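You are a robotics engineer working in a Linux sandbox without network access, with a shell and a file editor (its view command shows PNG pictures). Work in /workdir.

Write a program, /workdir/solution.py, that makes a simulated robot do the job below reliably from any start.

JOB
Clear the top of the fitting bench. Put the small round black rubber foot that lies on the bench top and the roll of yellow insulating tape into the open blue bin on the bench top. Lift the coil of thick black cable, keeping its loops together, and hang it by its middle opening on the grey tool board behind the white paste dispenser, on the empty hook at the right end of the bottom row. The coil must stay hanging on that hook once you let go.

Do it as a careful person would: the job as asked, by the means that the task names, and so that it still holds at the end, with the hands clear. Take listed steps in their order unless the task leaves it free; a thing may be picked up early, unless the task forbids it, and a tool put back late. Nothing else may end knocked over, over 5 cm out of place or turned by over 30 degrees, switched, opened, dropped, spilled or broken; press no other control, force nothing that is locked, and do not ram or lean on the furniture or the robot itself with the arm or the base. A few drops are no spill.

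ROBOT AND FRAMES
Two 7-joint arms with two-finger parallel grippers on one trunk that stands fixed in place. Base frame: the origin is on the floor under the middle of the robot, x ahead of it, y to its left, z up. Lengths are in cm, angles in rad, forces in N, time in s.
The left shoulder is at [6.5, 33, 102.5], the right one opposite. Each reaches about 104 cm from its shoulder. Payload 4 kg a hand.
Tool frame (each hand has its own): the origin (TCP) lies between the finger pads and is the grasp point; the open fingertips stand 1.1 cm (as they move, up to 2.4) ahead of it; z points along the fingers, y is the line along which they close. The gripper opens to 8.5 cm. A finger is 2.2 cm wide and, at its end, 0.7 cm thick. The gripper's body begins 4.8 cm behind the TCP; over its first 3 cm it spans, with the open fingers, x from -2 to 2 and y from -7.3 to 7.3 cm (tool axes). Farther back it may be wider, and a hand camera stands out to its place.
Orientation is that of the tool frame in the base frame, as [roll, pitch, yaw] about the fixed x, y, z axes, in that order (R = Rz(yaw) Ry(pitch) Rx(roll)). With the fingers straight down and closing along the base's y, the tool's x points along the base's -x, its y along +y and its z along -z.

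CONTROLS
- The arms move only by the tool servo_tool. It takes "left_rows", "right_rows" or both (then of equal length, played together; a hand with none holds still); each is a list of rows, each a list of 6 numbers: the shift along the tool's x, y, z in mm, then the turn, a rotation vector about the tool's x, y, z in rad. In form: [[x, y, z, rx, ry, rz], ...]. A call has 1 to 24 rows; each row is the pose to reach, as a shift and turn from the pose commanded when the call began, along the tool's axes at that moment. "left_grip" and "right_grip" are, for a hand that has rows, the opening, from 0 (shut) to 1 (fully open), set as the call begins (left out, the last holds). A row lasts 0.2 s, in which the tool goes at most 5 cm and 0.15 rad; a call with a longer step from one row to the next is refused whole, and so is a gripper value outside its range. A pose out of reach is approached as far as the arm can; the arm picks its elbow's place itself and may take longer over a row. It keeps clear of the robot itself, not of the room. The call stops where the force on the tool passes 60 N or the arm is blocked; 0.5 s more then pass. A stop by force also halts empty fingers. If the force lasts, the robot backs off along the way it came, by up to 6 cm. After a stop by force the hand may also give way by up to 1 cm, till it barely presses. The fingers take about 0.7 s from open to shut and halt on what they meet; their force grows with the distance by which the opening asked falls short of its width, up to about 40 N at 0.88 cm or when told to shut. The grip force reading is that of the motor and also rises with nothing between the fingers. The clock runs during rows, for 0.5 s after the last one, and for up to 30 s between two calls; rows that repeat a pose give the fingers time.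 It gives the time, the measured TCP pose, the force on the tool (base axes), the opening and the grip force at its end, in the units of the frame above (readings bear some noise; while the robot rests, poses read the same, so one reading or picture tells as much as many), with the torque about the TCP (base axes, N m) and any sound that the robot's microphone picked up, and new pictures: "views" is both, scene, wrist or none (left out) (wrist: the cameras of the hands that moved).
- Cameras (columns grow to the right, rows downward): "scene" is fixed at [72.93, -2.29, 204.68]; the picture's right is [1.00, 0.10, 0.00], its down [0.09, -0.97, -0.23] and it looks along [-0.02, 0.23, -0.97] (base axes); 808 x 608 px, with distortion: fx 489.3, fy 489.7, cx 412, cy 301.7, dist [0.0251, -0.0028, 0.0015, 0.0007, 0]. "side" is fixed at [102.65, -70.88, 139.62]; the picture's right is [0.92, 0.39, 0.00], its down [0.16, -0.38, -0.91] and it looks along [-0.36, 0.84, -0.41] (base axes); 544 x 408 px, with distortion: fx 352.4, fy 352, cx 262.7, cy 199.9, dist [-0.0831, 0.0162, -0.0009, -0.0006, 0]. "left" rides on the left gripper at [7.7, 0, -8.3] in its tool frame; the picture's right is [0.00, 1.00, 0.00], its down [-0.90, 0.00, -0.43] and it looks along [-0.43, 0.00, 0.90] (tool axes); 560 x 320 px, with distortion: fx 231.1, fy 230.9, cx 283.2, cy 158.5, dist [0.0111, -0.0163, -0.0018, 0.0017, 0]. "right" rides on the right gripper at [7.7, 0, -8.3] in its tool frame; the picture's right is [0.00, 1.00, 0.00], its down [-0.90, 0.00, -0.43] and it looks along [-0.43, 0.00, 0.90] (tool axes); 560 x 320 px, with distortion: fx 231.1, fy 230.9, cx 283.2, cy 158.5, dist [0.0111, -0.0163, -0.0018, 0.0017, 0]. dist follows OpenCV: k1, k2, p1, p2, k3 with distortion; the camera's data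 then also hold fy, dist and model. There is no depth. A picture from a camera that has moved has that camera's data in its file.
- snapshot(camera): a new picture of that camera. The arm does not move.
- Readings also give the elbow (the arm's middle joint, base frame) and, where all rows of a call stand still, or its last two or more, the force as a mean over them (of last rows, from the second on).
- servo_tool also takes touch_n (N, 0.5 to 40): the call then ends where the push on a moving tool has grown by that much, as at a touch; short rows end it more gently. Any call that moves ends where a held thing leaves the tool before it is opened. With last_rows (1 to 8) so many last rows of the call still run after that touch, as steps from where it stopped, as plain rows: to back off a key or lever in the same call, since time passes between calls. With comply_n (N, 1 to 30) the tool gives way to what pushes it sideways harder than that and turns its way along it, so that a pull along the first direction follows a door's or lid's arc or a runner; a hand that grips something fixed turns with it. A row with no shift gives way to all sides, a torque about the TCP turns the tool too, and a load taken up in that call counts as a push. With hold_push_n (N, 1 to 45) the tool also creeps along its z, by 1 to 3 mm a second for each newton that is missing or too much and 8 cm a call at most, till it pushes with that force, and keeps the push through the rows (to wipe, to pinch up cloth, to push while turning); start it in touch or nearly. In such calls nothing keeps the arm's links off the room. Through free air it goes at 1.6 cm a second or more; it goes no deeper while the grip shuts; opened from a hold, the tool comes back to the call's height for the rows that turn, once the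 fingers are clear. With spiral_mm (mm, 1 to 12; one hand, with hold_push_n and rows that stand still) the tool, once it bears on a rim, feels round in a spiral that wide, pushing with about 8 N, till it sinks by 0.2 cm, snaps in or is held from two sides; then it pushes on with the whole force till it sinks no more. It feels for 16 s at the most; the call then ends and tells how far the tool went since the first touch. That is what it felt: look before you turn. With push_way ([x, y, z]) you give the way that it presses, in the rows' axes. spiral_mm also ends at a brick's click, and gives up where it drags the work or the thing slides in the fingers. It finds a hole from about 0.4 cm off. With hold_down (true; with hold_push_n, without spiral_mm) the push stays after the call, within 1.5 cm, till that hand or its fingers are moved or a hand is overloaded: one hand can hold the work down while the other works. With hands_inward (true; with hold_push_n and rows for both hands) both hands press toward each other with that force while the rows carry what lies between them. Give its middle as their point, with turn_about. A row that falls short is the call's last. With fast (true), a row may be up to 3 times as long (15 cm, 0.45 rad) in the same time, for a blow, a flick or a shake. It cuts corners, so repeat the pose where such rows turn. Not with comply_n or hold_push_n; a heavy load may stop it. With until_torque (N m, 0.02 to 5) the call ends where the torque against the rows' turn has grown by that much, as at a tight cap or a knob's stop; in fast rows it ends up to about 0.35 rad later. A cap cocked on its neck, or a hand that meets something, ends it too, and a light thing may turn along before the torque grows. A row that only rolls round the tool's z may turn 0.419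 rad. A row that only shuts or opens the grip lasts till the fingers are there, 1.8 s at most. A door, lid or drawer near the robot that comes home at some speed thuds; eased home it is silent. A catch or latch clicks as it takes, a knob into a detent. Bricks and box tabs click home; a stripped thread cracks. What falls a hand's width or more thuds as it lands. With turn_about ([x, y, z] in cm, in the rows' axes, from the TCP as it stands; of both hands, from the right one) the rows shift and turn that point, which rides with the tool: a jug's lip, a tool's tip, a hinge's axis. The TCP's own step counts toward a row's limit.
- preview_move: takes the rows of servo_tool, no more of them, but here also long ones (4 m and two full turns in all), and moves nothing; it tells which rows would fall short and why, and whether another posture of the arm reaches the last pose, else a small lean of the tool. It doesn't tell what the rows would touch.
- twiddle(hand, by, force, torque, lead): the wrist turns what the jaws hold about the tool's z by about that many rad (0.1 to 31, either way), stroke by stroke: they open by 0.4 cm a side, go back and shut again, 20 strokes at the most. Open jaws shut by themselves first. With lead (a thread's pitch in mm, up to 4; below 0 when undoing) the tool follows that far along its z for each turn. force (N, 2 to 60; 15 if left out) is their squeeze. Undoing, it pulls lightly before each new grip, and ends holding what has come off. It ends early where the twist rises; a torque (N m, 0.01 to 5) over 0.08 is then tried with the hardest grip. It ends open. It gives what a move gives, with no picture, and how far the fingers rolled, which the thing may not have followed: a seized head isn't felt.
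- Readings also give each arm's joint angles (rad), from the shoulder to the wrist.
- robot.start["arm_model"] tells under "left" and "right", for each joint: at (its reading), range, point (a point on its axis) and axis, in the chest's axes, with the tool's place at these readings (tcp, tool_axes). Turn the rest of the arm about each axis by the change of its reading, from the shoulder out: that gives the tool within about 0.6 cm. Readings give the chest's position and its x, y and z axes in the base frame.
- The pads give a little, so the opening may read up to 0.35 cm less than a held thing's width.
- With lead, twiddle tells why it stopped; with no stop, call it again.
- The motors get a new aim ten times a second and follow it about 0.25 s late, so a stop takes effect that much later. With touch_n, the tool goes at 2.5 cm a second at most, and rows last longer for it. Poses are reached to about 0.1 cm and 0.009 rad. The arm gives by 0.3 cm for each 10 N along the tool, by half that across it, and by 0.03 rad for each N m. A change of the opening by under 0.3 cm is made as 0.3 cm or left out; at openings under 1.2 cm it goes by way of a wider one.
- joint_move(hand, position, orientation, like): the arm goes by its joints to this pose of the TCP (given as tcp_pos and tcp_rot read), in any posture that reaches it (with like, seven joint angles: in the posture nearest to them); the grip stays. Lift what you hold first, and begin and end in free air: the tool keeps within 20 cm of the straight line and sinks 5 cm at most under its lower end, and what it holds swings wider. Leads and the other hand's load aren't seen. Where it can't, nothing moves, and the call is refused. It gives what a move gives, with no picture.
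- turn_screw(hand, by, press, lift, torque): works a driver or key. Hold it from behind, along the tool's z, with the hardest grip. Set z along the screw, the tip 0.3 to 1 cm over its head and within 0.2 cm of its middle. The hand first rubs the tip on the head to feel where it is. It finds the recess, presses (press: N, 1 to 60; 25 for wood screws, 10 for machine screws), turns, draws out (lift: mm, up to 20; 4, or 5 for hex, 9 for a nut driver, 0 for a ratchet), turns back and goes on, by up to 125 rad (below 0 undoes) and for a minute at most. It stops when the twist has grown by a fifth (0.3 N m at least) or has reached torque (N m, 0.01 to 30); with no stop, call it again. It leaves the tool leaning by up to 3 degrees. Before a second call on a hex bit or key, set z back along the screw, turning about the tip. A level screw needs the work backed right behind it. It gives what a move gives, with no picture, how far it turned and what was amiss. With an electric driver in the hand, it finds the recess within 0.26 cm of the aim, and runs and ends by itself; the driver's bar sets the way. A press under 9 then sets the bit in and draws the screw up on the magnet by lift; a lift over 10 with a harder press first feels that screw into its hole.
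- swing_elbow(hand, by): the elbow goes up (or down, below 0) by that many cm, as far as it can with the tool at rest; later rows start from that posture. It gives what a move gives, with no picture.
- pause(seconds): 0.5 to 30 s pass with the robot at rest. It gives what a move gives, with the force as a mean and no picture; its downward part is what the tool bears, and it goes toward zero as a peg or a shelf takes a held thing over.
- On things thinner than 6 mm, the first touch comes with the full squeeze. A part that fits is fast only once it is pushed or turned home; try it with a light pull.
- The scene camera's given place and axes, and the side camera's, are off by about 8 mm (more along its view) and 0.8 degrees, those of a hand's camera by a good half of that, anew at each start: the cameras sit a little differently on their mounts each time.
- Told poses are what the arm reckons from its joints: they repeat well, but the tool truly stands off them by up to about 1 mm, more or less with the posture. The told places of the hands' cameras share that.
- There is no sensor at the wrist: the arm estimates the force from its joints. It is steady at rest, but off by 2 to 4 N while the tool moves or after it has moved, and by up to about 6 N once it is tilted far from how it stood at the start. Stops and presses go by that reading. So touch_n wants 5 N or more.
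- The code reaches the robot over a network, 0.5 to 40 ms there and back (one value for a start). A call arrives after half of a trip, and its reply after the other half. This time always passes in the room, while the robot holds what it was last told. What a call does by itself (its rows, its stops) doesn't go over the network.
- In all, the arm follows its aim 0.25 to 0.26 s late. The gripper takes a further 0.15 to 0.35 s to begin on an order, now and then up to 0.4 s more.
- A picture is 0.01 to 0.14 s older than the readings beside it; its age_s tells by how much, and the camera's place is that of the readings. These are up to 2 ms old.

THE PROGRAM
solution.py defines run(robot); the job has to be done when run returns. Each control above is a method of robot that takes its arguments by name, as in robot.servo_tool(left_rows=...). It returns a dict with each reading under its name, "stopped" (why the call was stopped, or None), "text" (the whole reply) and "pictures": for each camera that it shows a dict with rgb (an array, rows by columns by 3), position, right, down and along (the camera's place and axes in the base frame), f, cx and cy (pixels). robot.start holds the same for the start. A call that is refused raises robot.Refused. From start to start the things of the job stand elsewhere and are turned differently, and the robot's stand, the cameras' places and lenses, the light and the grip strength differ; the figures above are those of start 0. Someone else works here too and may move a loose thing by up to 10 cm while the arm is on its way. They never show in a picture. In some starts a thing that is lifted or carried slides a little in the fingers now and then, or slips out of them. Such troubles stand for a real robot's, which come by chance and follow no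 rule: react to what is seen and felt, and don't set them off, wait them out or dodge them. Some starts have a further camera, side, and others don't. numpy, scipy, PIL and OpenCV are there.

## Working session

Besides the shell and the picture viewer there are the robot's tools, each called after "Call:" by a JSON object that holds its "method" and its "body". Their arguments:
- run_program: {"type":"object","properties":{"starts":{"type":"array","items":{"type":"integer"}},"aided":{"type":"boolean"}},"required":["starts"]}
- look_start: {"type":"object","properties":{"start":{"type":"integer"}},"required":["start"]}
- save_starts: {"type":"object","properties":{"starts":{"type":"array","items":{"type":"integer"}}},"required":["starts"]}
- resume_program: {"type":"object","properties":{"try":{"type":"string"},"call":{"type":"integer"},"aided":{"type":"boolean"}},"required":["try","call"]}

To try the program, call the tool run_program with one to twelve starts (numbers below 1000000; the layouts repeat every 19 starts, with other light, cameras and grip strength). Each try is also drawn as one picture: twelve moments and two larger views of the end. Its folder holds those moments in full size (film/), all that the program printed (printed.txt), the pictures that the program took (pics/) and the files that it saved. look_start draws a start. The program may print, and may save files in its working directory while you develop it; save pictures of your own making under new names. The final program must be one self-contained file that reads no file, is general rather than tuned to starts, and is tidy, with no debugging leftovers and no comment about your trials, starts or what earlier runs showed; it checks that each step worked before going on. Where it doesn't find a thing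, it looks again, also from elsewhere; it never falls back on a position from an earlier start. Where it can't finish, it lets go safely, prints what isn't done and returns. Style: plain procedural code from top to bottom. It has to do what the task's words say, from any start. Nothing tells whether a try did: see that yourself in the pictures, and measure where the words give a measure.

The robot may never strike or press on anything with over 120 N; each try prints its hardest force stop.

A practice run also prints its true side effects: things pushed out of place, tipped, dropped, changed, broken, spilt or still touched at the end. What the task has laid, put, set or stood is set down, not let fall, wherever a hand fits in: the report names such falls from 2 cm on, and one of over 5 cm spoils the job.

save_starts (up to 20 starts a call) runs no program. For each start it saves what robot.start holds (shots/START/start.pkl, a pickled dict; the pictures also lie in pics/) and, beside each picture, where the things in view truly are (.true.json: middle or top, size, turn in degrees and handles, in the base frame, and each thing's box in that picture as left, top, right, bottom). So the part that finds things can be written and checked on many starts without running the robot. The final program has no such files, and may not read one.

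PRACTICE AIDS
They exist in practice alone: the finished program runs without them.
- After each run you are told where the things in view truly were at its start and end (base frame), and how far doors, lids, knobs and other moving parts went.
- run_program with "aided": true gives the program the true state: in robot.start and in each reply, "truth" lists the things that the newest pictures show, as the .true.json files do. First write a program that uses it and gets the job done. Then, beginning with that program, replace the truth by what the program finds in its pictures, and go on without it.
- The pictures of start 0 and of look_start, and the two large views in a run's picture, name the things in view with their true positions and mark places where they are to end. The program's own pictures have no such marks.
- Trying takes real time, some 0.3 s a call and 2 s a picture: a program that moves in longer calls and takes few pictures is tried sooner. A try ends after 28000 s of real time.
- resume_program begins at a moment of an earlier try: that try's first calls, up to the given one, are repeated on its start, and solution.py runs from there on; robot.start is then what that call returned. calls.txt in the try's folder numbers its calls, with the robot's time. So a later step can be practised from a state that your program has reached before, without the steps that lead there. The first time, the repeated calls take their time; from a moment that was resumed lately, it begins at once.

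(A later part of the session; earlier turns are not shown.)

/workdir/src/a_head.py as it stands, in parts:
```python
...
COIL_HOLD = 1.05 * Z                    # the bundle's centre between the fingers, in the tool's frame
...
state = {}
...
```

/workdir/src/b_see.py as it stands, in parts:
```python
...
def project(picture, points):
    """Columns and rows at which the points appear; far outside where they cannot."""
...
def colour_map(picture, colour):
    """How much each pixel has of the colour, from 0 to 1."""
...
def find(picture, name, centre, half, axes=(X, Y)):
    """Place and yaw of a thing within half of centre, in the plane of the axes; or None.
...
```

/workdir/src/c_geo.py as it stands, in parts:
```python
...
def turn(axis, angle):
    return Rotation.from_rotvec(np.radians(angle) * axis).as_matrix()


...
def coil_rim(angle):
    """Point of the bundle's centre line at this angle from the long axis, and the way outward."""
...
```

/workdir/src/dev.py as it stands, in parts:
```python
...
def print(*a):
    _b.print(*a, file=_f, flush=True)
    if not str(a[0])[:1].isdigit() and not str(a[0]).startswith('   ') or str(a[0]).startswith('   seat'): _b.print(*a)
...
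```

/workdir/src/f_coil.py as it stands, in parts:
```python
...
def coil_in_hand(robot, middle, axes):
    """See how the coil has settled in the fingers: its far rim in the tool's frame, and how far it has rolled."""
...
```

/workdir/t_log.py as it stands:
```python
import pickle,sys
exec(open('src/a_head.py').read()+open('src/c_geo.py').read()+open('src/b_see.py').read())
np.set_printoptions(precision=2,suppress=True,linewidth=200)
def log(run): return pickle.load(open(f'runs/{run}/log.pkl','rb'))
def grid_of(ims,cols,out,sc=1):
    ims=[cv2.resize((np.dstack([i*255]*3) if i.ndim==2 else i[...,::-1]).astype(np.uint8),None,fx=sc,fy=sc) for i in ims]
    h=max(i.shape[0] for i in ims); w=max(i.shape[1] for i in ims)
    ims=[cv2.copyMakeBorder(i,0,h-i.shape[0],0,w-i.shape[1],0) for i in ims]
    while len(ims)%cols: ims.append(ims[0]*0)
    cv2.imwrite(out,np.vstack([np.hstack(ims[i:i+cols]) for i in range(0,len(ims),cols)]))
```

```bash
cd /workdir && ls runs/024_start7 && sed -n 1,125p runs/024_start7/trace.txt | sed -E 's/ q \[[^]]*\] Ez [0-9]+//' | cut -c1-170
```

```text
calls.txt
film
film.png
log.pkl
pics
printed.txt
q.pkl
solution.py
trace.txt
   find foot pic 0 [42.  50.9 78.8] s0.80 yaw 0 err [-1.7 -0.2  0. ]
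   find tape pic 0 [32.4 56.  79.7] s0.96 yaw 0 err [-1.6  0.1  0.8]
   find coil pic 0 [-0.8 58.5 80. ] s0.69 yaw 80 err [-2.1  0.4 -1.2]
   find bin pic 0 [65.2 61.8 86.4] s0.76 yaw 2 err [-2.7 -0.7  3.6]
1 12 park/swing l [-10.   48.4 122. ] z [-0.    0.17 -0.99] F [ 1.7 -1.5  0.6] w 8.52 
2 21 view_from_above/swing r [ 64.7  51.8 101. ] z [ 0.08  0.46 -0.88] F [0.1 0.4 0. ] w 8.52 
   find bin pic 4 [67.9 61.9 86.4] s0.83 yaw 0 err [-0.  -0.5  3.6]
   find foot pic 4 None 
   find tape pic 4 None 
    plan_drop pos [63.9 62.1 82.4] lean 38 room 0.8 z [ 0.    0.62 -0.79]
4 24 view_from_above/swing r [ 42.9  46.3 101. ] z [ 0.08  0.46 -0.88] F [ 0.2 -0.6  1. ] w 8.52 
   find foot pic 5 [44.1 50.9 78.8] s0.83 yaw 0 err [ 0.4 -0.2  0. ]
    plan_pinch  z [ 0.11  0.61 -0.79]
6 26 pick_small/swing r [43.9 50.1 96.8] z [ 0.1   0.6  -0.79] F [ 0.1 -0.3  1. ] w 8.52 
7 30 pick_small/move r [44.  50.2 88.8] z [ 0.11  0.61 -0.79] F [-0.3 -1.1  0.2] w 5.53 
   find foot pic 6 [44.1 51.2 78.8] s0.88 yaw 0 err [0.4 0.  0. ]
9 33 pick_small/move r [43.9 50.4 83.7] z [ 0.11  0.61 -0.78] F [-0.7 -0.6  0. ] w 5.53 
      true foot [41.3 56.4 78.8] tilt 0 yaw 41.0
   find foot pic 7 None 
foot: the foot is no longer where it was
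11 35 withdraw/drive r [43.9 50.4 98. ] z [ 0.11  0.61 -0.78] F [-1.3 -0.7  0.4] w 5.53 
12 37 view_from_above/set_opening r [43.9 50.4 98. ] z [ 0.11  0.61 -0.78] F [-1.2 -0.8  0.5] w 8.52 
13 40 view_from_above/swing r [ 66.4  50.  101. ] z [ 0.08  0.47 -0.88] F [-1.3 -1.2 -0.8] w 8.52 
   find bin pic 8 [67.9 61.9 86.4] s0.86 yaw 0 err [-0.  -0.5  3.6]
   find foot pic 8 [55.3 48.9 80.4] s0.42 yaw 0 err [14.  -7.5  1.6]
   find tape pic 8 None 
    plan_drop pos [63.9 62.1 82.4] lean 38 room 0.8 z [ 0.    0.62 -0.79]
15 43 view_from_above/swing r [ 45.   46.3 101. ] z [ 0.08  0.46 -0.88] F [ 0.6 -0.6  0.8] w 8.52 
   find foot pic 9 [41.8 56.2 78.8] s0.89 yaw 0 err [ 0.5 -0.3  0. ]
17 44 view_from_above/swing r [ 42.8  49.2 101. ] z [ 0.08  0.46 -0.88] F [-0.5 -0.1 -0.2] w 8.52 
   find foot pic 10 [41.8 56.2 78.8] s0.83 yaw 0 err [ 0.4 -0.3  0. ]
    plan_pinch  z [-0.47  0.4  -0.79]
19 47 pick_small/swing r [42.5 55.6 96.8] z [-0.47  0.39 -0.79] F [-1.8  0.5 -2.3] w 8.52 
20 51 pick_small/move r [42.3 55.7 88.7] z [-0.47  0.39 -0.79] F [ 0.1  0.1 -1.1] w 5.53 
   find foot pic 11 [41.4 56.7 78.8] s0.88 yaw 0 err [0.1 0.2 0. ]
22 54 pick_small/move r [42.1 56.1 83.8] z [-0.47  0.39 -0.79] F [-1.4 -1.2 -0.3] w 5.53 
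   find foot pic 12 [41.4 56.8 78.8] s0.75 yaw 0 err [0.1 0.3 0. ]
24 56 pick_small/move r [42.  56.2 80.8] z [-0.48  0.4  -0.78] F [-0.5 -1.4 -0.3] w 5.53 
   find foot pic 13 [41.3 56.8 78.8] s0.48 yaw 0 err [0.  0.3 0. ]
26 58 pick_small/set_opening r [42.  56.2 80.8] z [-0.48  0.4  -0.78] F [-0.4 -0.6  1.1] w 2.96 
      true foot [41.4 56.7 78.8] tilt 0 yaw 42.0
27 59 pick_small/carry r [42.  56.3 82.3] z [-0.48  0.4  -0.78] F [-0.9 -0.8 -0.8] w 2.96 
      true foot [41.4 56.7 80.3] tilt 0 yaw 42.0
28 61 drop_in_bin/carry r [42.  57.3 92. ] z [-0.48  0.4  -0.78] F [-0.9 -0.9  0.2] w 2.96 
      true foot [41.4 57.8 90.1] tilt 0 yaw 42.0
    plan_drop pos [63.9 62.1 82.4] lean 38 room 0.8 z [ 0.    0.62 -0.79]
29 64 drop_in_bin/carry r [63.9 59.6 93.4] z [-0.    0.62 -0.79] F [-0.6 -1.5  0.9] w 2.96 
      true foot [63.7 60.4 91.5] tilt 0 yaw -8.0
   find bin pic 14 [69.  59.  86.4] s0.71 yaw -92 err [ 1.1 -3.4  3.6]
foot: the bin is no longer where it was
32 68 let_go/drive r [42.  57.4 91.9] z [-0.48  0.39 -0.79] F [-0.4  0.1 -0.7] w 2.96 
      true foot [41.4 57.9 89.9] tilt 0 yaw 42.0
33 70 let_go/drive r [42.  56.7 85.1] z [-0.47  0.39 -0.79] F [-0.4 -0.1 -1. ] w 0.0 stopped in row 4 (right hand): the held thing left the tool; the commanded 
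      true foot [37.3 59.1 79.5] tilt 90 yaw -2.0
      true tape [33.7 55.8 78.9] tilt 0 yaw 47.0
34 72 let_go/drive r [42.  56.2 80.8] z [-0.48  0.39 -0.78] F [ 0.  -0.8 -0.7] w 0.0 
35 74 let_go/set_opening r [42.  56.2 80.8] z [-0.48  0.39 -0.78] F [ 0.2 -0.7 -0.7] w 1.6 
36 76 withdraw/drive r [41.9 56.2 98. ] z [-0.48  0.39 -0.78] F [-0.7 -0.7 -0.5] w 1.6 
37 79 view_from_above/set_opening r [41.9 56.2 98. ] z [-0.48  0.39 -0.78] F [-0.8 -0.6 -0.5] w 8.52 
38 83 view_from_above/swing r [ 66.4  49.9 101. ] z [ 0.08  0.46 -0.88] F [ 0.2 -0.8  1.3] w 8.52 
   find bin pic 15 [67.9 61.9 86.4] s0.86 yaw 0 err [-0.  -0.5  3.6]
   find foot pic 15 None 
   find tape pic 15 None 
    plan_drop pos [63.9 62.1 82.4] lean 38 room 0.8 z [ 0.    0.62 -0.79]
40 85 view_from_above/swing r [ 42.7  49.2 101. ] z [ 0.08  0.46 -0.88] F [-0.2 -0.8  0.4] w 8.52 
   find foot pic 16 [34.2 55.7 78.8] s0.83 yaw 0 err [-3.1 -3.4 -0.7]
42 87 view_from_above/swing r [ 35.2  48.7 101. ] z [ 0.08  0.46 -0.88] F [-0.6 -0.4 -1. ] w 8.52 
   find foot pic 17 [37.7 59.1 78.8] s0.67 yaw 0 err [ 0.4  0.  -0.7]
    plan_pinch  z [ 0.11  0.61 -0.79]
44 89 pick_small/swing r [37.5 58.3 96.7] z [ 0.11  0.61 -0.79] F [-2.  -0.4  0.1] w 8.52 
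45 93 pick_small/move r [37.5 58.3 88.8] z [ 0.1   0.61 -0.79] F [-0.1 -0.7  0.9] w 5.53 
   find foot pic 18 [37.2 59.4 78.8] s0.68 yaw 0 err [-0.1  0.4 -0.7]
47 96 pick_small/move r [37.1 58.6 83.8] z [ 0.11  0.6  -0.79] F [-1.2 -1.1  0. ] w 5.53 
   find foot pic 19 [37.2 59.4 78.8] s0.68 yaw 0 err [-0.1  0.3 -0.7]
49 98 pick_small/move r [37.1 58.5 80.8] z [ 0.11  0.61 -0.79] F [-0.   0.4  0.7] w 5.53 
      true tape [33.8 55.5 78.9] tilt 0 yaw 47.0
   find foot pic 20 [37.2 59.4 78.8] s0.67 yaw 0 err [-0.1  0.3 -0.7]
51 101 pick_small/set_opening r [37.2 58.5 80.8] z [ 0.11  0.61 -0.79] F [-0.1  0.5 -0.3] w 1.48 
      true foot [37.  59.1 79.6] tilt 90 yaw 32.0
foot: the fingers have missed the foot
53 104 let_go/set_opening r [37.2 58.5 80.8] z [ 0.11  0.61 -0.79] F [-0.1  0.5 -0.3] w 3.08 
54 106 withdraw/drive r [37.  58.5 98. ] z [ 0.11  0.61 -0.79] F [-0.2 -0.5 -0.3] w 3.08 
55 108 view_from_above/set_opening r [37.1 58.5 98. ] z [ 0.11  0.61 -0.79] F [-0.2 -0.5 -0.4] w 8.52 
56 111 view_from_above/swing r [ 66.5  49.9 101. ] z [ 0.08  0.46 -0.88] F [-0.7 -1.4 -0.7] w 8.52 
   find bin pic 21 [67.9 61.9 86.4] s0.86 yaw 0 err [-0.  -0.5  3.6]
   find foot pic 21 None 
   find tape pic 21 None 
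    plan_drop pos [63.9 62.1 82.4] lean 38 room 0.8 z [ 0.    0.62 -0.79]
58 113 view_from_above/swing r [ 38.6  52.1 101. ] z [ 0.08  0.47 -0.88] F [-0.5 -0.8  0.9] w 8.52 
   find foot pic 22 [34.2 55.4 78.8] s0.97 yaw 0 err [-2.8 -3.6 -0.7]
60 115 view_from_above/swing r [ 35.3  48.5 101.1] z [ 0.08  0.46 -0.88] F [-0.1  0.2 -0.1] w 8.52 
   find foot pic 23 [37.2 59.  78.8] s0.61 yaw 0 err [ 0.2 -0.  -0.7]
    plan_pinch  z [ 0.11  0.61 -0.79]
62 117 pick_small/swing r [37.2 58.2 96.7] z [ 0.1   0.6  -0.79] F [-0.8 -0.2  0.6] w 8.52 
63 121 pick_small/move r [37.  58.2 88.8] z [ 0.11  0.61 -0.79] F [-1.3 -0.2  1. ] w 5.53 
   find foot pic 24 [36.8 59.3 78.8] s0.61 yaw 0 err [-0.2  0.2 -0.7]
65 124 pick_small/move r [36.8 58.4 83.8] z [ 0.1   0.61 -0.79] F [-1.9  0.   0.5] w 5.53 
   find foot pic 25 [36.9 59.3 78.8] s0.72 yaw 0 err [-0.1  0.2 -0.7]
67 126 pick_small/move r [36.7 58.4 80.7] z [ 0.11  0.6  -0.79] F [-0.8 -0.8  0.1] w 5.53 
   find foot pic 26 [37.  59.3 78.8] s0.69 yaw 0 err [-0.   0.2 -0.7]
69 128 pick_small/set_opening r [36.7 58.4 80.7] z [ 0.11  0.6  -0.79] F [-0.1 -0.7  0. ] w 1.48 
      true foot [36.7 59.1 79.5] tilt 90 yaw 34.0
foot: the fingers have missed the foot
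71 131 let_go/set_opening r [36.7 58.4 80.8] z [ 0.11  0.6  -0.79] F [-0.1 -0.7  0. ] w 3.08 
72 134 withdraw/drive r [36.7 58.5 98. ] z [ 0.11  0.6  -0.79] F [ 0.4 -1.5  1.9] w 3.08 
73 136 view_from_above/set_opening r [36.7 58.5 98. ] z [ 0.11  0.6  -0.79] F [ 0.4 -1.5  1.8] w 8.52 
74 138 view_from_above/swing r [ 66.5  50.  101. ] z [ 0.08  0.47 -0.88] F [-1.4 -1.3  0.4] w 8.52 
   find bin pic 27 [67.9 61.9 86.4] s0.86 yaw 0 err [-0.  -0.5  3.6]
   find foot pic 27 None 
   find tape pic 27 None 
    plan_drop pos [63.9 62.1 82.4] lean 38 room 0.8 z [ 0.    0.62 -0.79]
76 140 view_from_above/swing r [ 38.2  52.  101. ] z [ 0.09  0.46 -0.88] F [ 0.2 -1.4  0.6] w 8.52 
   find foot pic 28 [34.2 55.3 78.8] s0.98 yaw 0 err [-2.5 -3.9 -0.7]
    plan_pinch  z [ 0.11  0.61 -0.79]
78 143 pick_small/swing r [34.  54.4 96.8] z [ 0.11  0.61 -0.79] F [-0.9  0.3  0.3] w 8.52 
79 147 pick_small/move r [34.1 54.4 88.8] z [ 0.11  0.6  -0.79] F [-0.7 -0.6  1.2] w 5.53 
   find foot pic 29 [33.8 55.4 78.8] s0.28 yaw 0 err [-2.9 -3.8 -0.7]
81 149 pick_small/move r [33.6 54.5 83.7] z [ 0.11  0.6  -0.79] F [-0.1  0.1  0.3] w 5.53 
   find foot pic 30 [37.  59.2 78.8] s0.75 yaw 0 err [ 0.3  0.1 -0.7]
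foot: the foot is no longer where it was
83 152 withdraw/drive r [33.6 54.5 98. ] z [ 0.11  0.6  -0.79] F [-1.5 -1.2  1.1] w 5.53 
84 154 view_from_above/set_opening r [33.6 54.5 98. ] z [ 0.11  0.6  -0.79] F [-1.5 -1.1  1.1] w 8.52 
85 157 view_from_above/swing r [ 66.4  49.9 101. ] z [ 0.08  0.46 -0.88] F [-0.5 -0.6  0.7] w 8.52 
   find bin pic 31 [67.9 61.9 86.4] s0.86 yaw 0 err [-0.  -0.5  3.6]
   find foot pic 31 None 
```

View /workdir/runs/024_start7/film.png

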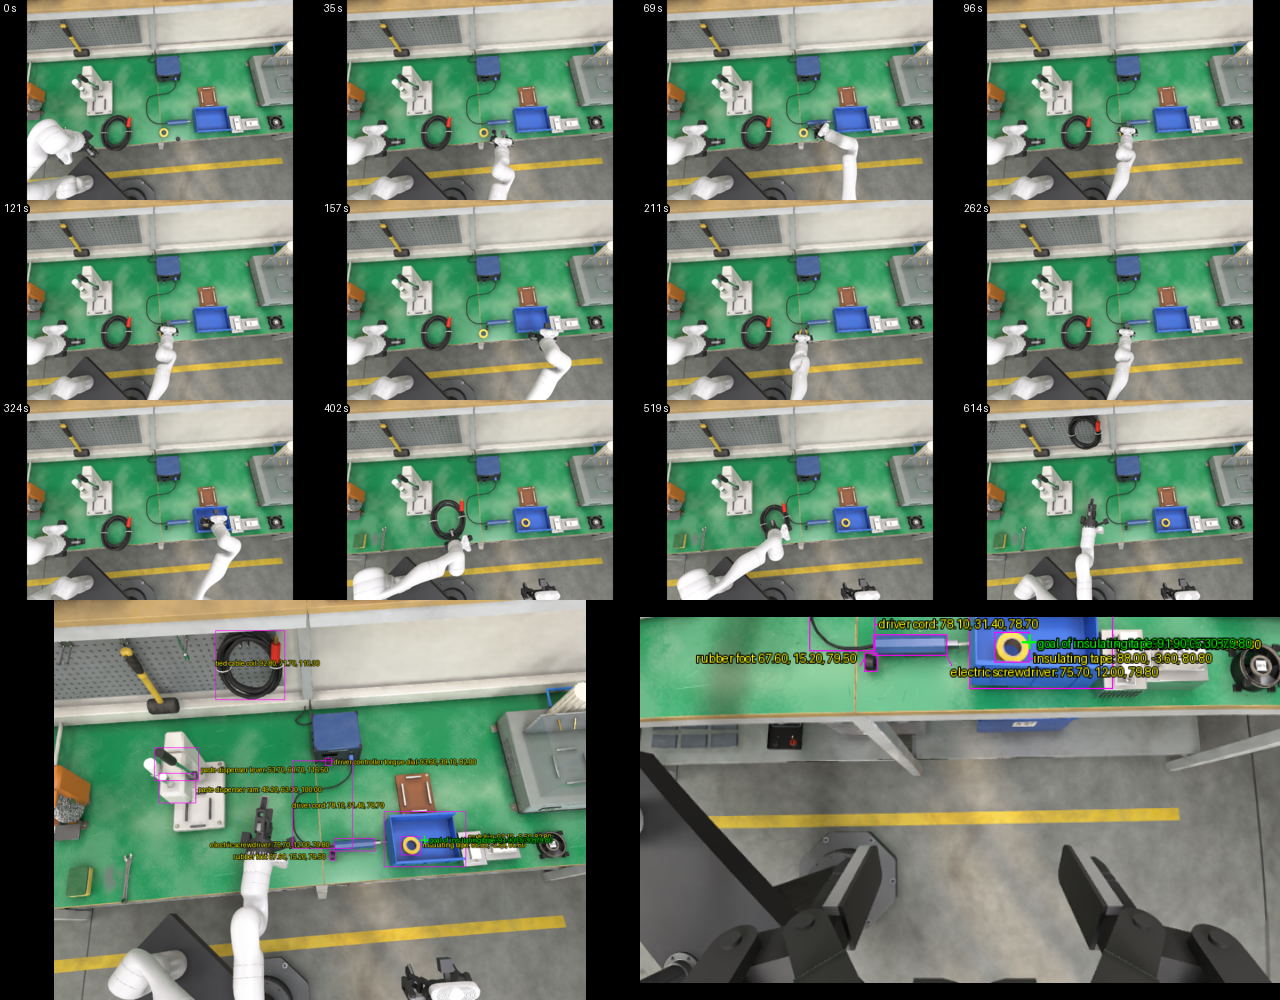

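```bash
cd /workdir && grep -n "find tape" runs/024_start7/trace.txt | grep -v None | sed -n 2,3p; awk '/find tape pic/ && !/None/ {n++} n>=2' runs/024_start7/trace.txt | sed -E 's/ q \[[^]]*\] Ez [0-9]+//' | grep -v -E "view_from_above|None|survey_hook" | cut -c1-175 | sed -n 8,190p
```

```text
243:   find tape pic 58 [33.7 55.1 79.7] s0.92 yaw 0 err [0.5 0.  0.8]
247:   find tape pic 59 [33.6 55.3 79.7] s0.94 yaw 0 err [0.4 0.2 0.8]
174 306 pick_small/move r [33.6 54.9 80.5] z [-0.09  0.57 -0.82] F [-1.4 -0.3  0.2] w 8.52 
   find tape pic 61 [33.6 55.4 79.7] s0.85 yaw 0 err [0.4 0.3 0.8]
176 308 pick_small/set_opening r [33.6 54.9 80.5] z [-0.09  0.57 -0.82] F [-1.3 -0.8  0.6] w 6.21 
177 309 pick_small/carry r [33.6 54.9 82. ] z [-0.09  0.57 -0.82] F [-1.8 -0.9 -0.5] w 6.21 
      true tape [33.4 55.2 80.4] tilt 0 yaw 55.0
178 311 drop_in_bin/carry r [33.6 57.3 92. ] z [-0.09  0.57 -0.82] F [ 0.  -0.6 -0.4] w 6.21 
      true tape [33.5 57.6 90.4] tilt 0 yaw 55.0
    plan_drop pos [63.9 61.5 82. ] lean 35 room 0.2 z [ 0.    0.57 -0.82]
179 314 drop_in_bin/carry r [63.9 59.1 92.9] z [-0.    0.58 -0.82] F [-1.  -1.9 -0.8] w 6.15 
      true tape [63.7 59.4 91.4] tilt 0 yaw 50.0
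   find bin pic 62 [65.5 62.2 86.4] s0.64 yaw 0 err [-2.4 -0.2  3.6]
181 318 drop_in_bin/carry r [63.9 60.9 86.2] z [-0.    0.58 -0.82] F [-0.8 -0.8 -0.1] w 0.0 stopped in row 5 (right hand): the held thing left the tool; the commanded 
      true tape [63.7 60.8 80.8] tilt 5 yaw 58.0
tape: the right hand did not get where it should: stopped in row 5 (right hand): the held thing left the tool; the commanded pose is now the measured one
182 320 let_go/set_opening r [63.9 60.9 86.2] z [-0.    0.58 -0.82] F [-0.4 -0.1  0.1] w 7.84 
183 322 withdraw/drive r [63.8 60.7 96. ] z [ 0.    0.58 -0.81] F [-0.2 -0.6 -0.4] w 7.84 
   find bin pic 63 [67.9 61.9 86.4] s0.85 yaw 0 err [-0.  -0.5  3.6]
   find tape pic 63 [64.2 60.5 81.3] s0.88 yaw 0 err [ 0.5 -0.3  0.5]
187 329 park/swing r [ 54.9  25.4 118. ] z [ 0.    0.5  -0.86] F [-0.8 -0.6  0.3] w 8.52 
   hook [ 12.5 123.4 118.5] err [0.2 1.2 0.2]
   find coil pic 67 [ 1.  58.3 80. ] s0.75 yaw -92 err [-0.4  0.1 -1.2]
    plan_coil_grasp  z [-0.1   0.33 -0.94]
198 356 pick_coil/swing l [ 4.9 42.7 96. ] z [-0.1   0.33 -0.94] F [ 3.4 -1.5 -0.9] w 8.52 
199 360 pick_coil/move l [ 4.1 44.9 89.4] z [-0.11  0.32 -0.94] F [ 4.7 -0.3  0.6] w 6.65 
   ring pic 68 0.78
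201 362 pick_coil/move l [ 3.7 46.4 85.3] z [-0.1   0.33 -0.94] F [ 2.6  0.7 -0.6] w 6.65 
   ring pic 69 0.77
203 365 pick_coil/move l [ 3.2 47.9 81. ] z [-0.1   0.33 -0.94] F [-0.3 -1.3 -1.3] w 6.65 
   ring pic 70 0.64
205 367 pick_coil/set_opening l [ 3.4 47.6 81. ] z [-0.1   0.31 -0.94] F [ 2.8 -5.8  3.2] w 5.32 
206 373 pick_coil/carry l [ 3.3 47.7 91. ] z [-0.1   0.33 -0.94] F [  1.3  -0.  -10.2] w 5.41 
      true coil [ 0.  58.1 90.5] tilt 7 yaw 51.0
207 374 hook_coil/carry l [ 6.8 48.9 93.9] z [-0.12  0.37 -0.92] F [ 2.4 -1.4 -1. ] w 0.0 stopped in row 3 (left hand): the held thing left the tool; the commanded p
      true coil [ 0.7 57.9 81.2] tilt 0 yaw 53.0
coil: the left hand did not get where it should: stopped in row 3 (left hand): the held thing left the tool; the commanded pose is now the measured one
208 376 withdraw/drive l [ 7.  48.9 98. ] z [-0.12  0.37 -0.92] F [ 1.2 -1.5 -0.6] w 0.0 
   find coil pic 71 [ 0.1 57.9 80. ] s0.75 yaw -82 err [-0.6 -0.  -1.2]
    plan_coil_grasp  z [-0.16  0.3  -0.94]
212 384 pick_coil/swing l [ 6.6 43.2 96. ] z [-0.16  0.3  -0.94] F [ 2.9 -2.4 -0.6] w 8.52 
213 387 pick_coil/move l [ 5.5 45.3 89.5] z [-0.15  0.31 -0.94] F [1.3 0.7 1. ] w 6.65 
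   ring pic 72 0.77
215 390 pick_coil/move l [ 4.9 46.6 85.2] z [-0.16  0.3  -0.94] F [ 0.5 -2.  -0.7] w 6.65 
   ring pic 73 0.74
217 392 pick_coil/move l [ 4.1 48.  81. ] z [-0.16  0.3  -0.94] F [ 1.1 -0.8  1.2] w 6.65 
   ring pic 74 0.63
219 394 pick_coil/set_opening l [ 4.3 47.8 81.1] z [-0.15  0.29 -0.95] F [ 1.5 -2.4  2.4] w 5.32 
220 399 pick_coil/carry l [ 4.2 47.9 91. ] z [-0.15  0.3  -0.94] F [  2.3  -1.  -10.9] w 5.32 
      true coil [-1.1 57.3 90.3] tilt 9 yaw 63.0
221 402 hook_coil/carry l [ 16.3  51.8 101. ] z [-0.14  0.48 -0.87] F [  2.3  -1.4 -11.8] w 5.36 
      true coil [ 13.2  62.2 102.1] tilt 10 yaw 51.0
222 406 hook_coil/carry l [ 13.4  73.8 105.8] z [ 0.    0.77 -0.64] F [  2.5  -0.1 -11.9] w 5.36 
      true coil [ 13.   83.5 110.4] tilt 26 yaw 36.0
223 412 hook_coil/carry l [ 10.3  89.9 110.6] z [ 0.12  0.88 -0.47] F [  1.2   1.6 -11.8] w 5.36 
      true coil [ 10.9  98.6 117.1] tilt 37 yaw 28.0
   ring pic 75 0.28
225 415 hook_coil/carry l [  9.8  95.5 109.6] z [ 0.11  0.69 -0.72] F [  3.    1.7 -11.9] w 5.53 stopped in row 12 (left hand): the force on the tool changed by as much as 
      true coil [  9.7 107.3 107.8] tilt 12 yaw 36.0
coil: the left hand did not get where it should: stopped in row 12 (left hand): the force on the tool changed by as much as was asked; the commanded pose now lies on the row's
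226 417 let_go/drive l [ 10.3  89.6 110.8] z [ 0.13  0.89 -0.43] F [  3.6  -0.1 -11.2] w 5.47 
      true coil [ 10.1 101.4 113.1] tilt 17 yaw 36.0
227 420 let_go/drive l [ 13.5  74.1 105.6] z [-0.01  0.77 -0.64] F [  1.5   0.2 -12.5] w 5.47 
      true coil [ 11.6  86.  105.1] tilt 11 yaw 45.0
228 424 let_go/drive l [ 16.3  52.  101.2] z [-0.14  0.48 -0.86] F [0.7 0.2 0.6] w 0.2 stopped in row 13 (left hand): the held thing left the tool; the commanded 
      true coil [11.7 58.5 81.2] tilt 0 yaw 64.0
229 427 let_go/drive l [ 4.2 47.7 90.9] z [-0.15  0.3  -0.94] F [ 1.4 -0.4 -0.5] w 0.0 
230 431 let_go/drive l [ 4.4 47.7 84.8] z [-0.14  0.3  -0.94] F [ 0.  -2.  -0.6] w 0.0 stopped in row 15 (left hand): the force on the tool changed by as much as 
231 433 let_go/set_opening l [ 4.4 47.7 84.8] z [-0.14  0.29 -0.95] F [ 0.6 -0.6 -0.8] w 1.6 
232 435 withdraw/drive l [ 4.4 47.7 98. ] z [-0.14  0.29 -0.95] F [ 0.4 -0.7 -1.8] w 1.6 
   find coil pic 76 [11.4 58.5 80. ] s0.76 yaw -70 err [-0.3  0.  -1.2]
   find coil pic 77 [11.4 58.3 80. ] s0.76 yaw -72 err [-0.3 -0.2 -1.2]
    plan_coil_grasp  z [-0.11  0.33 -0.94]
238 448 pick_coil/swing l [16.5 42.9 96.1] z [-0.1   0.33 -0.94] F [ 2.5 -1.6 -1.4] w 8.52 
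239 452 pick_coil/move l [15.6 45.1 89.4] z [-0.11  0.33 -0.94] F [1.4 0.2 0.4] w 6.65 
   ring pic 78 0.72
241 455 pick_coil/move l [15.2 46.5 85.2] z [-0.11  0.33 -0.94] F [ 1.8 -0.9 -0.3] w 6.65 
   ring pic 79 0.70
243 457 pick_coil/move l [14.8 48.1 80.9] z [-0.11  0.32 -0.94] F [ 0.3  0.  -2.1] w 6.65 
   ring pic 80 0.67
245 460 pick_coil/set_opening l [14.8 48.3 81.2] z [-0.1   0.31 -0.94] F [0.5 2.7 3.5] w 4.52 
246 464 pick_coil/carry l [14.9 47.9 91. ] z [-0.1   0.32 -0.94] F [ -1.1  -0.2 -10.7] w 4.56 
      true coil [12.1 58.3 90.8] tilt 1 yaw 62.0
247 466 hook_coil/carry l [ 17.3  52.  101.1] z [-0.13  0.49 -0.86] F [  1.6  -0.8 -12.3] w 4.61 
      true coil [ 15.   62.3 102.7] tilt 9 yaw 59.0
248 470 hook_coil/carry l [ 14.4  73.7 105.5] z [ 0.    0.77 -0.64] F [  1.6   0.8 -12.7] w 4.64 
      true coil [ 14.8  83.1 110.5] tilt 28 yaw 44.0
249 475 hook_coil/carry l [ 11.   90.  111.4] z [ 0.13  0.88 -0.45] F [ 4.1  0.2 -1. ] w 0.0 stopped (left hand): the held thing left the tool; the commanded pose is no
      true coil [11.6 97.8 82.2] tilt 5 yaw 47.0
coil: the left hand did not get where it should: stopped (left hand): the held thing left the tool; the commanded pose is now the measured one
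250 479 withdraw/drive l [ 14.1  68.2 111.1] z [ 0.13  0.88 -0.45] F [3.4 0.2 0.4] w 0.0 
      true coil [11.8 98.  81.2] tilt 0 yaw 48.0
254 490 park/swing l [-10.   48.3 122. ] z [-0.    0.17 -0.99] F [ 1.4 -1.7 -0.1] w 8.52 
   find coil pic 82 [10.1 98.1 80. ] s0.75 yaw -86 err [-1.7  0.1 -1.2]
   find coil pic 83 [11.4 98.1 80. ] s0.78 yaw -88 err [-0.4  0.1 -1.2]
    plan_coil_grasp  z [-0.01  0.34 -0.94]
258 498 pick_coil/swing l [12.1 81.9 96. ] z [-0.02  0.34 -0.94] F [ 1.4  0.6 -1.1] w 8.52 
259 501 pick_coil/move l [11.9 84.3 89.4] z [-0.01  0.34 -0.94] F [ 0.7 -2.  -0.5] w 6.6 
   ring pic 84 0.73
261 504 pick_coil/move l [11.8 85.9 85.2] z [-0.01  0.34 -0.94] F [ 2.8 -0.6 -0.5] w 6.6 
   ring pic 85 0.70
263 507 pick_coil/move l [11.8 87.3 81. ] z [-0.01  0.34 -0.94] F [ 1.6  0.4 -0.1] w 6.6 
   ring pic 86 0.66
265 509 pick_coil/set_opening l [11.8 87.4 81.1] z [-0.01  0.33 -0.94] F [1.1 1.  2.3] w 4.56 
266 515 pick_coil/carry l [11.8 87.2 91. ] z [-0.01  0.33 -0.94] F [ 0.5 -1.9 -9.7] w 4.61 
      true coil [12.1 97.9 90.6] tilt 2 yaw 46.0
267 518 hook_coil/carry l [16.5 57.6 99.7] z [-0.1   0.47 -0.88] F [ 2.2 -1.4  0.7] w 0.03 stopped in row 17 (left hand): the held thing left the tool; the commanded 
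      true coil [14.5 65.4 81.5] tilt 2 yaw 59.0
coil: the left hand did not get where it should: stopped in row 17 (left hand): the held thing left the tool; the commanded pose is now the measured one
271 529 park/swing l [-10.   48.4 122. ] z [ 0.    0.17 -0.98] F [ 3.4 -0.5  0.1] w 8.48 
   find coil pic 88 [12.6 65.4 80. ] s0.77 yaw -76 err [-1.9  0.1 -1.5]
   find coil pic 89 [14.2 65.4 80. ] s0.80 yaw -74 err [-0.3  0.1 -1.5]
    plan_coil_grasp  z [-0.09  0.33 -0.94]
275 536 pick_coil/swing l [18.6 49.9 96.1] z [-0.09  0.33 -0.94] F [ 2.  -1.2 -0.2] w 8.48 
276 540 pick_coil/move l [18.  52.  89.4] z [-0.1   0.33 -0.94] F [ 1.4 -1.7 -0.6] w 6.6 
   ring pic 90 0.69
278 542 pick_coil/move l [17.6 53.6 85.2] z [-0.1   0.33 -0.94] F [ 2.1 -0.8 -0.7] w 6.6 
   ring pic 91 0.67
280 545 pick_coil/move l [17.1 55.1 81. ] z [-0.09  0.32 -0.94] F [-0.6 -2.1 -1. ] w 6.6 
   ring pic 92 0.61
282 547 pick_coil/set_opening l [17.1 55.1 81. ] z [-0.09  0.31 -0.95] F [-0.7  1.5  0.7] w 4.61 
283 552 pick_coil/carry l [17.1 54.9 91. ] z [-0.09  0.32 -0.94] F [  1.6  -1.1 -12.9] w 4.56 
      true coil [14.4 65.2 91.6] tilt 2 yaw 60.0
284 554 hook_coil/carry l [ 17.3  52.  101.1] z [-0.13  0.49 -0.86] F [  1.8  -1.5 -10.8] w 4.56 
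      true coil [ 14.8  62.  103.6] tilt 12 yaw 59.0
285 557 hook_coil/carry l [ 14.5  73.6 105.3] z [ 0.    0.76 -0.65] F [  4.    0.1 -10.2] w 4.56 
      true coil [ 14.7  82.9 110.4] tilt 29 yaw 43.0
286 561 hook_coil/carry l [ 11.2  89.7 110.3] z [ 0.12  0.88 -0.46] F [  2.3  -1.  -12. ] w 4.56 
      true coil [ 12.6  97.5 117.4] tilt 42 yaw 35.0
   ring pic 93 0.39
288 566 hook_coil/carry l [  9.9  97.6 109.6] z [ 0.13  0.93 -0.34] F [  5.5  -0.8 -12. ] w 4.56 
      true coil [ 11.  104.4 117.7] tilt 50 yaw 36.0
   ring pic 94 0.39
290 569 hook_coil/carry l [ 10.2 102.1 109.7] z [ 0.13  0.93 -0.34] F [ 3.7  0.1 -9.9] w 4.56 
      true coil [ 11.3 109.  117.8] tilt 49 yaw 36.0
291 573 hook_coil/feel l [ 10.4 105.1 109. ] z [ 0.13  0.93 -0.34] F [  3.9  -1.  -11.6] w 4.52 stopped in row 16 (left hand): the force on the tool changed by as much as 
      true coil [ 11.6 111.8 117.2] tilt 51 yaw 35.0
293 578 hook_coil/feel l [ 10.4 105.1 104.9] z [ 0.13  0.93 -0.33] F [ 4.8  3.8 -8.7] w 4.49 stopped in row 22 (left hand): the force on the tool changed by as much as 
      true coil [ 11.6 111.7 113.1] tilt 51 yaw 35.0
   rim [ 0.4 -4.3  1.4] [  0.4 -18.9   8.5] -4.667681922206988
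294 582 hook_coil/carry l [ 12.3 114.6 100.4] z [0.05 0.98 0.18] F [4.2 3.3 2. ] w 4.32 
      true coil [ 12.5 116.  111. ] tilt 84 yaw 48.0
295 584 hook_coil/feel l [ 12.5 115.3 100.4] z [0.05 0.98 0.19] F [ 4.7  4.7 -3.6] w 4.17 stopped in row 5 (left hand): the force on the tool changed by as much as w
      true coil [ 12.5 116.3 110.9] tilt 86 yaw 58.0
   rim [ 0.2 -3.4  2.1]
296 587 hook_coil/set_opening l [ 12.5 115.1 100.3] z [0.05 0.98 0.18] F [ 4.1  0.5 -1.4] w 5.53 
297 589 hook_coil/set_opening l [ 12.5 115.2 100.2] z [0.04 0.98 0.18] F [ 4.   0.4 -2. ] w 7.63 
298 592 hook_coil/shift l [ 12.3 105.  100.2] z [0.04 0.98 0.18] F [ 5.4  2.1 -1.4] w 7.63 
299 594 coil_hangs/move l [ 14.4  91.5 112.5] z [ 0.14  0.99 -0.09] F [5.3 1.2 0.3] w 8.52 
   find coil pic 95 [ 11.8 118.9 110. ] s0.63 yaw -96 err [-0.5  2.5 -0.9]
301 597 seat_coil/move l [ 12.2 110.4 121.6] z [ 0.14  0.99 -0.  ] F [ 5.1  1.  -0.4] w 0.0 
302 602 seat_coil/feel l [ 12.2 115.  122. ] z [0.14 0.99 0.01] F [ 4.2 -3.   4.6] w 0.0 
      true coil [ 12.5 115.8 110.9] tilt 74 yaw 45.0
303 604 seat_coil/feel l [ 12.6 115.7 121.5] z [0.14 0.99 0.  ] F [ 3.9 -2.3  0.1] w 0.0 stopped in row 6 (left hand): the force on the tool changed by as much as w
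      true coil [ 13.  116.6 110.3] tilt 74 yaw 46.0
   seat [ 0.1 -7.8  3.1]
304 607 seat_coil/shift l [ 12.6 109.7 121.7] z [0.14 0.99 0.  ] F [ 3.8 -0.6 -0.1] w 0.0 
305 610 coil_hangs/move l [ 14.5  91.4 112.4] z [ 0.14  0.99 -0.09] F [ 5.5 -1.9 -0.7] w 8.52 
   find coil pic 96 [ 12.1 118.9 108.7] s0.60 yaw 76 err [-0.8  2.4 -1.6]
307 613 withdraw/drive l [ 17.5  68.4 112.4] z [ 0.14  0.99 -0.09] F [ 4.1  2.  -1. ] w 8.52 
Not done: the foot would not go into the bin
END coil [ 14.9 116.3 110.3] 74
```

```bash
cd /workdir && cat > /tmp/a.py <<'E'
exec(open('t_log.py').read())
L=log('024_start7')
grid_of([L[i]['pic']['rgb'] for i in (67,70,74,75,80,93)],2,'v/a.png')
E
python /tmp/a.py; cat runs/024_start7/printed.txt | tail -5; grep -h "pick_coil/set_opening" runs/024_*/trace.txt runs/02[23]*/printed.txt | cut -c1-120; sed -n 225,232p runs/024_start7/calls.txt | cut -c1-200
```

```text
coil: the left hand did not get where it should: stopped (left hand): the held thing left the tool; the commanded pose is now the measured one
coil: the left hand did not get where it should: stopped in row 17 (left hand): the held thing left the tool; the commanded pose is now the measured one
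   seat [ 0.1 -7.8  3.1]
Not done: the foot would not go into the bin
END coil [ 14.9 116.3 110.3] 74
94 181 pick_coil/set_opening l [21.9 61.9 81.5] z [-0.34 -0.02 -0.94] F [-12.2  -6.4  11.9] w 4.45 q [ 0.5  1.   0.7  1.
84 159 pick_coil/set_opening l [ 5.6 63.9 81.4] z [ 0.04  0.34 -0.94] F [1.  4.  6.7] w 4.63 q [0.  0.5 0.1 2.2 0.7 0.2 
71 144 pick_coil/set_opening l [ 1.  71.5 81. ] z [ 0.04  0.33 -0.94] F [-0.  -2.7  3.2] w 4.68 q [-0.2  0.6  0.1  2.1  
205 367 pick_coil/set_opening l [ 3.4 47.6 81. ] z [-0.1   0.31 -0.94] F [ 2.8 -5.8  3.2] w 5.32 q [ 0.4  0.5 -0.   2.4 
219 394 pick_coil/set_opening l [ 4.3 47.8 81.1] z [-0.15  0.29 -0.95] F [ 1.5 -2.4  2.4] w 5.32 q [ 0.5  0.5  0.1  2.3 
245 460 pick_coil/set_opening l [14.8 48.3 81.2] z [-0.1   0.31 -0.94] F [0.5 2.7 3.5] w 4.52 q [ 0.6  0.6  0.1  2.   0.
265 509 pick_coil/set_opening l [11.8 87.4 81.1] z [-0.01  0.33 -0.94] F [1.1 1.  2.3] w 4.56 q [-0.2  0.9  0.1  1.3  0.
282 547 pick_coil/set_opening l [17.1 55.1 81. ] z [-0.09  0.31 -0.95] F [-0.7  1.5  0.7] w 4.61 q [0.6 0.7 0.3 1.9 0.2 
20 54 pick_coil/set_opening l [ 6.9 58.8 81. ] z [-0.32  0.07 -0.95] F [-1.6  0.3  1.9] w 4.61 q [ 0.6  0.8  0.8  1.8 -0
84 164 pick_coil/set_opening l [21.9 61.8 81.6] z [-0.34 -0.02 -0.94] F [-11.8  -7.1  10.5] w 4.45 q [ 0.5  1.   0.7  1.
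149 275 pick_coil/set_opening l [ 0.7 71.5 81. ] z [ 0.06  0.33 -0.94] F [-2.3 -6.1  2.3] w 4.75 q [-0.3  0.6  0.1  2.1 
225 415.1 s servo_tool
226 417.0 s servo_tool
227 420.4 s servo_tool
228 424.0 s servo_tool
229 427.3 s servo_tool
230 430.7 s servo_tool
231 432.8 s servo_tool
232 434.9 s servo_tool
```

View /workdir/v/a.png

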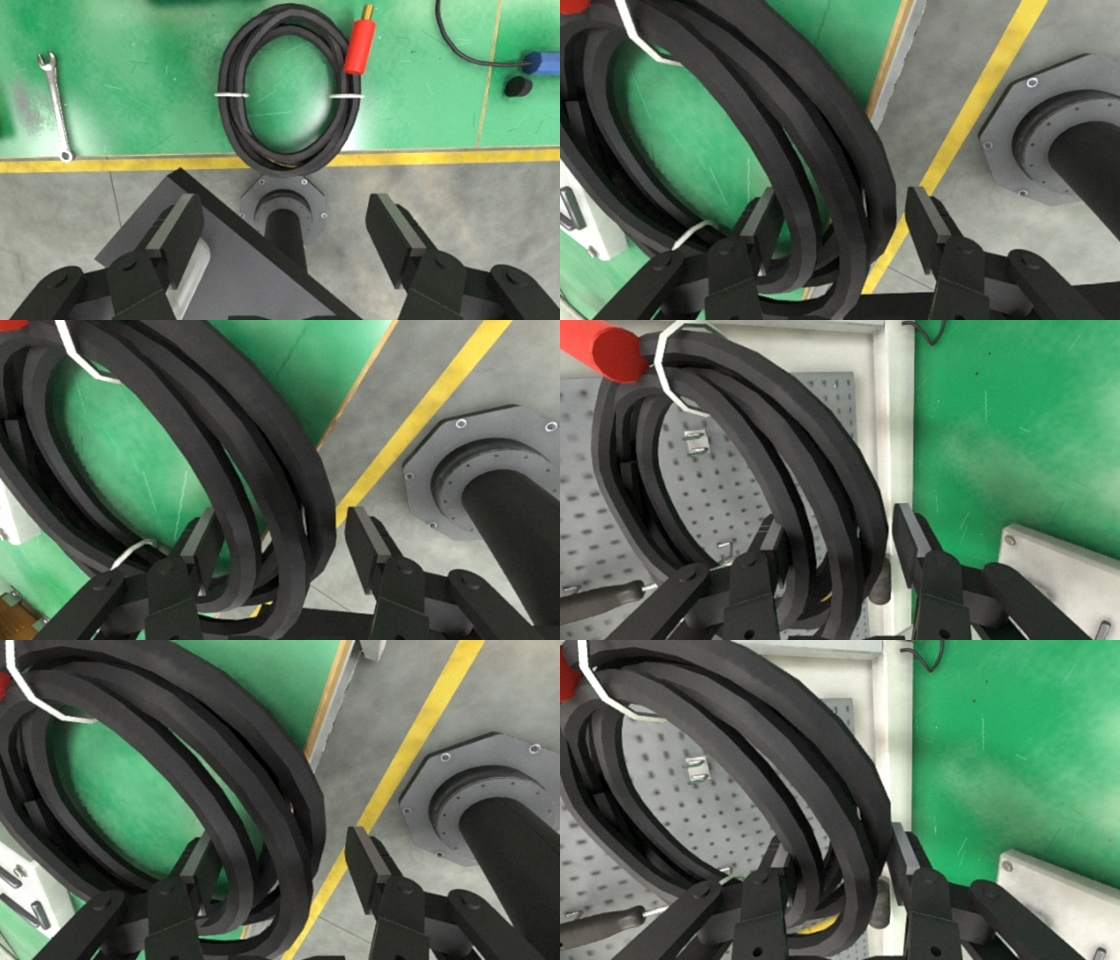

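```bash
cd /workdir && cat > t_inhand.py <<'E'
exec(open('/workdir/t_log.py').read())
import glob
exec(open('src/f_coil.py').read())
def cases(runs):
    for run in runs:
        L=log(run); nominal=None
        for i,e in enumerate(L):
            if e['cam']!='left' or 'tied cable coil' not in e['truth']: continue
            t=e['truth']['tied cable coil']; c=e['axes'].T@t['centre']; h=e['hand']
            if 'view_from_above' in e['who']:
                f=find(e['pic'],'coil',np.array([c[0],c[1],80]),4)
            if 'pick_coil' in e['who'] and h['pos'][2]<82.5 and f:
                nominal=(h['rot'].T@(f['place']-h['pos']), h['rot'].T@turn(Z,f['yaw'])); t0=h['rot'].T@(c-h['pos'])
            if 'coil_in_hand' in e['who']:
                tru=h['rot'].T@(c-h['pos']); a,b=t0-COIL_HOLD,tru-COIL_HOLD
                roll=np.degrees(np.arctan2(b[2],-b[1])-np.arctan2(a[2],-a[1]))
                yield run+'/%d'%i,e,nominal,t0,tru,-roll,t['tilt']
if __name__=='__main__':
    ims=[]
    for label,e,(middle,axes),t0,tru,roll,tilt in cases(sys.argv[1:]):
        state['left']=e['hand']; look=lambda r,c:e['pic']; h=e['hand']
        _m=minimize
        def minimize(*a,**k):
            global FIT; FIT=_m(*a,**k); return FIT
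        try: far,r=coil_in_hand(None,middle,axes)
        except Setback as s: print(s)
        minimize=_m; x=FIT.x
        print(label,'true roll %.1f shift %s tilt %d nominal %.0f'%(roll,tru-t0,tilt,np.degrees(np.arccos(abs((h['rot']@axes)[2,2])))),'| fit',x*[6,6,1,1],'%.2f'%-FIT.fun)
        im=e['pic']['rgb'].copy()
        for ch,col in ((np.zeros(4),(255,255,0)),(x,(255,0,255))):
            tw=turn(X,6*ch[0])@turn(axes[:,2],6*ch[1]); m=COIL_HOLD+tw@(middle-COIL_HOLD)+[ch[2],0,ch[3]]
            pts=h['pos']+(m+np.array([coil_rim(a)[0] for a in range(0,360,6)])@(tw@axes).T)@h['rot'].T
            for p in project(e['pic'],pts): cv2.circle(im,tuple(int(v) for v in p),2,col,-1)
        ims+=[im,colour_map(e['pic'],'black')*e['pic']['clear']]
    grid_of(ims[:8],2,'v/a.png')
E
python t_inhand.py 024_start7 024_start0 024_start6 024_start10 023_start0 023_start6 022_start1
```

```text
024_start7/75 true roll -7.0 shift [-2.1  -0.07  1.32] tilt 37 nominal 42 | fit [19.87  1.51 -0.34 -0.37] 0.56
024_start7/93 true roll -4.0 shift [-0.11  0.24  0.68] tilt 42 nominal 43 | fit [-5.75 -1.32  0.18 -1.44] 0.72
024_start7/94 true roll -4.0 shift [-0.09  0.22  0.69] tilt 50 nominal 51 | fit [-4.86 -1.45  0.07 -1.16] 0.71
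024_start0/31 true roll -7.2 shift [-0.45  0.86  1.17] tilt 44 nominal 42 | fit [-4.44  2.37  0.62 -1.25] 0.67
024_start0/32 true roll -13.1 shift [-0.49  1.16  2.22] tilt 49 nominal 50 | fit [-7.29  1.59  0.73 -0.86] 0.65
024_start6/25 true roll -4.9 shift [ 0.56 -0.13  0.94] tilt 40 nominal 42 | fit [-4.47 -1.27 -0.19 -0.61] 0.69
024_start6/26 true roll -5.2 shift [ 0.52 -0.13  0.98] tilt 47 nominal 50 | fit [-4.06 -0.87 -0.17 -0.43] 0.69
024_start10/30 true roll -1.1 shift [0.95 0.29 0.13] tilt 43 nominal 42 | fit [-1.15 -1.34 -0.04 -0.28] 0.68
024_start10/31 true roll -1.8 shift [0.86 0.4  0.23] tilt 47 nominal 46 | fit [-0.26 -2.22 -0.14 -0.22] 0.67
023_start0/30 true roll -5.2 shift [-0.43  0.88  0.76] tilt 44 nominal 42 | fit [-4.2   1.34  0.46 -1.49] 0.67
023_start0/31 true roll -5.0 shift [-0.39  0.83  0.74] tilt 51 nominal 49 | fit [-4.16  1.55  0.52 -1.54] 0.66
023_start6/60 true roll -2.7 shift [ 0.84 -0.2   0.54] tilt 39 nominal 42 | fit [-4.69  1.15  0.35 -0.98] 0.67
023_start6/61 true roll -4.8 shift [ 0.9  -0.08  0.9 ] tilt 47 nominal 50 | fit [-4.05 -2.81 -0.13 -0.37] 0.67
```

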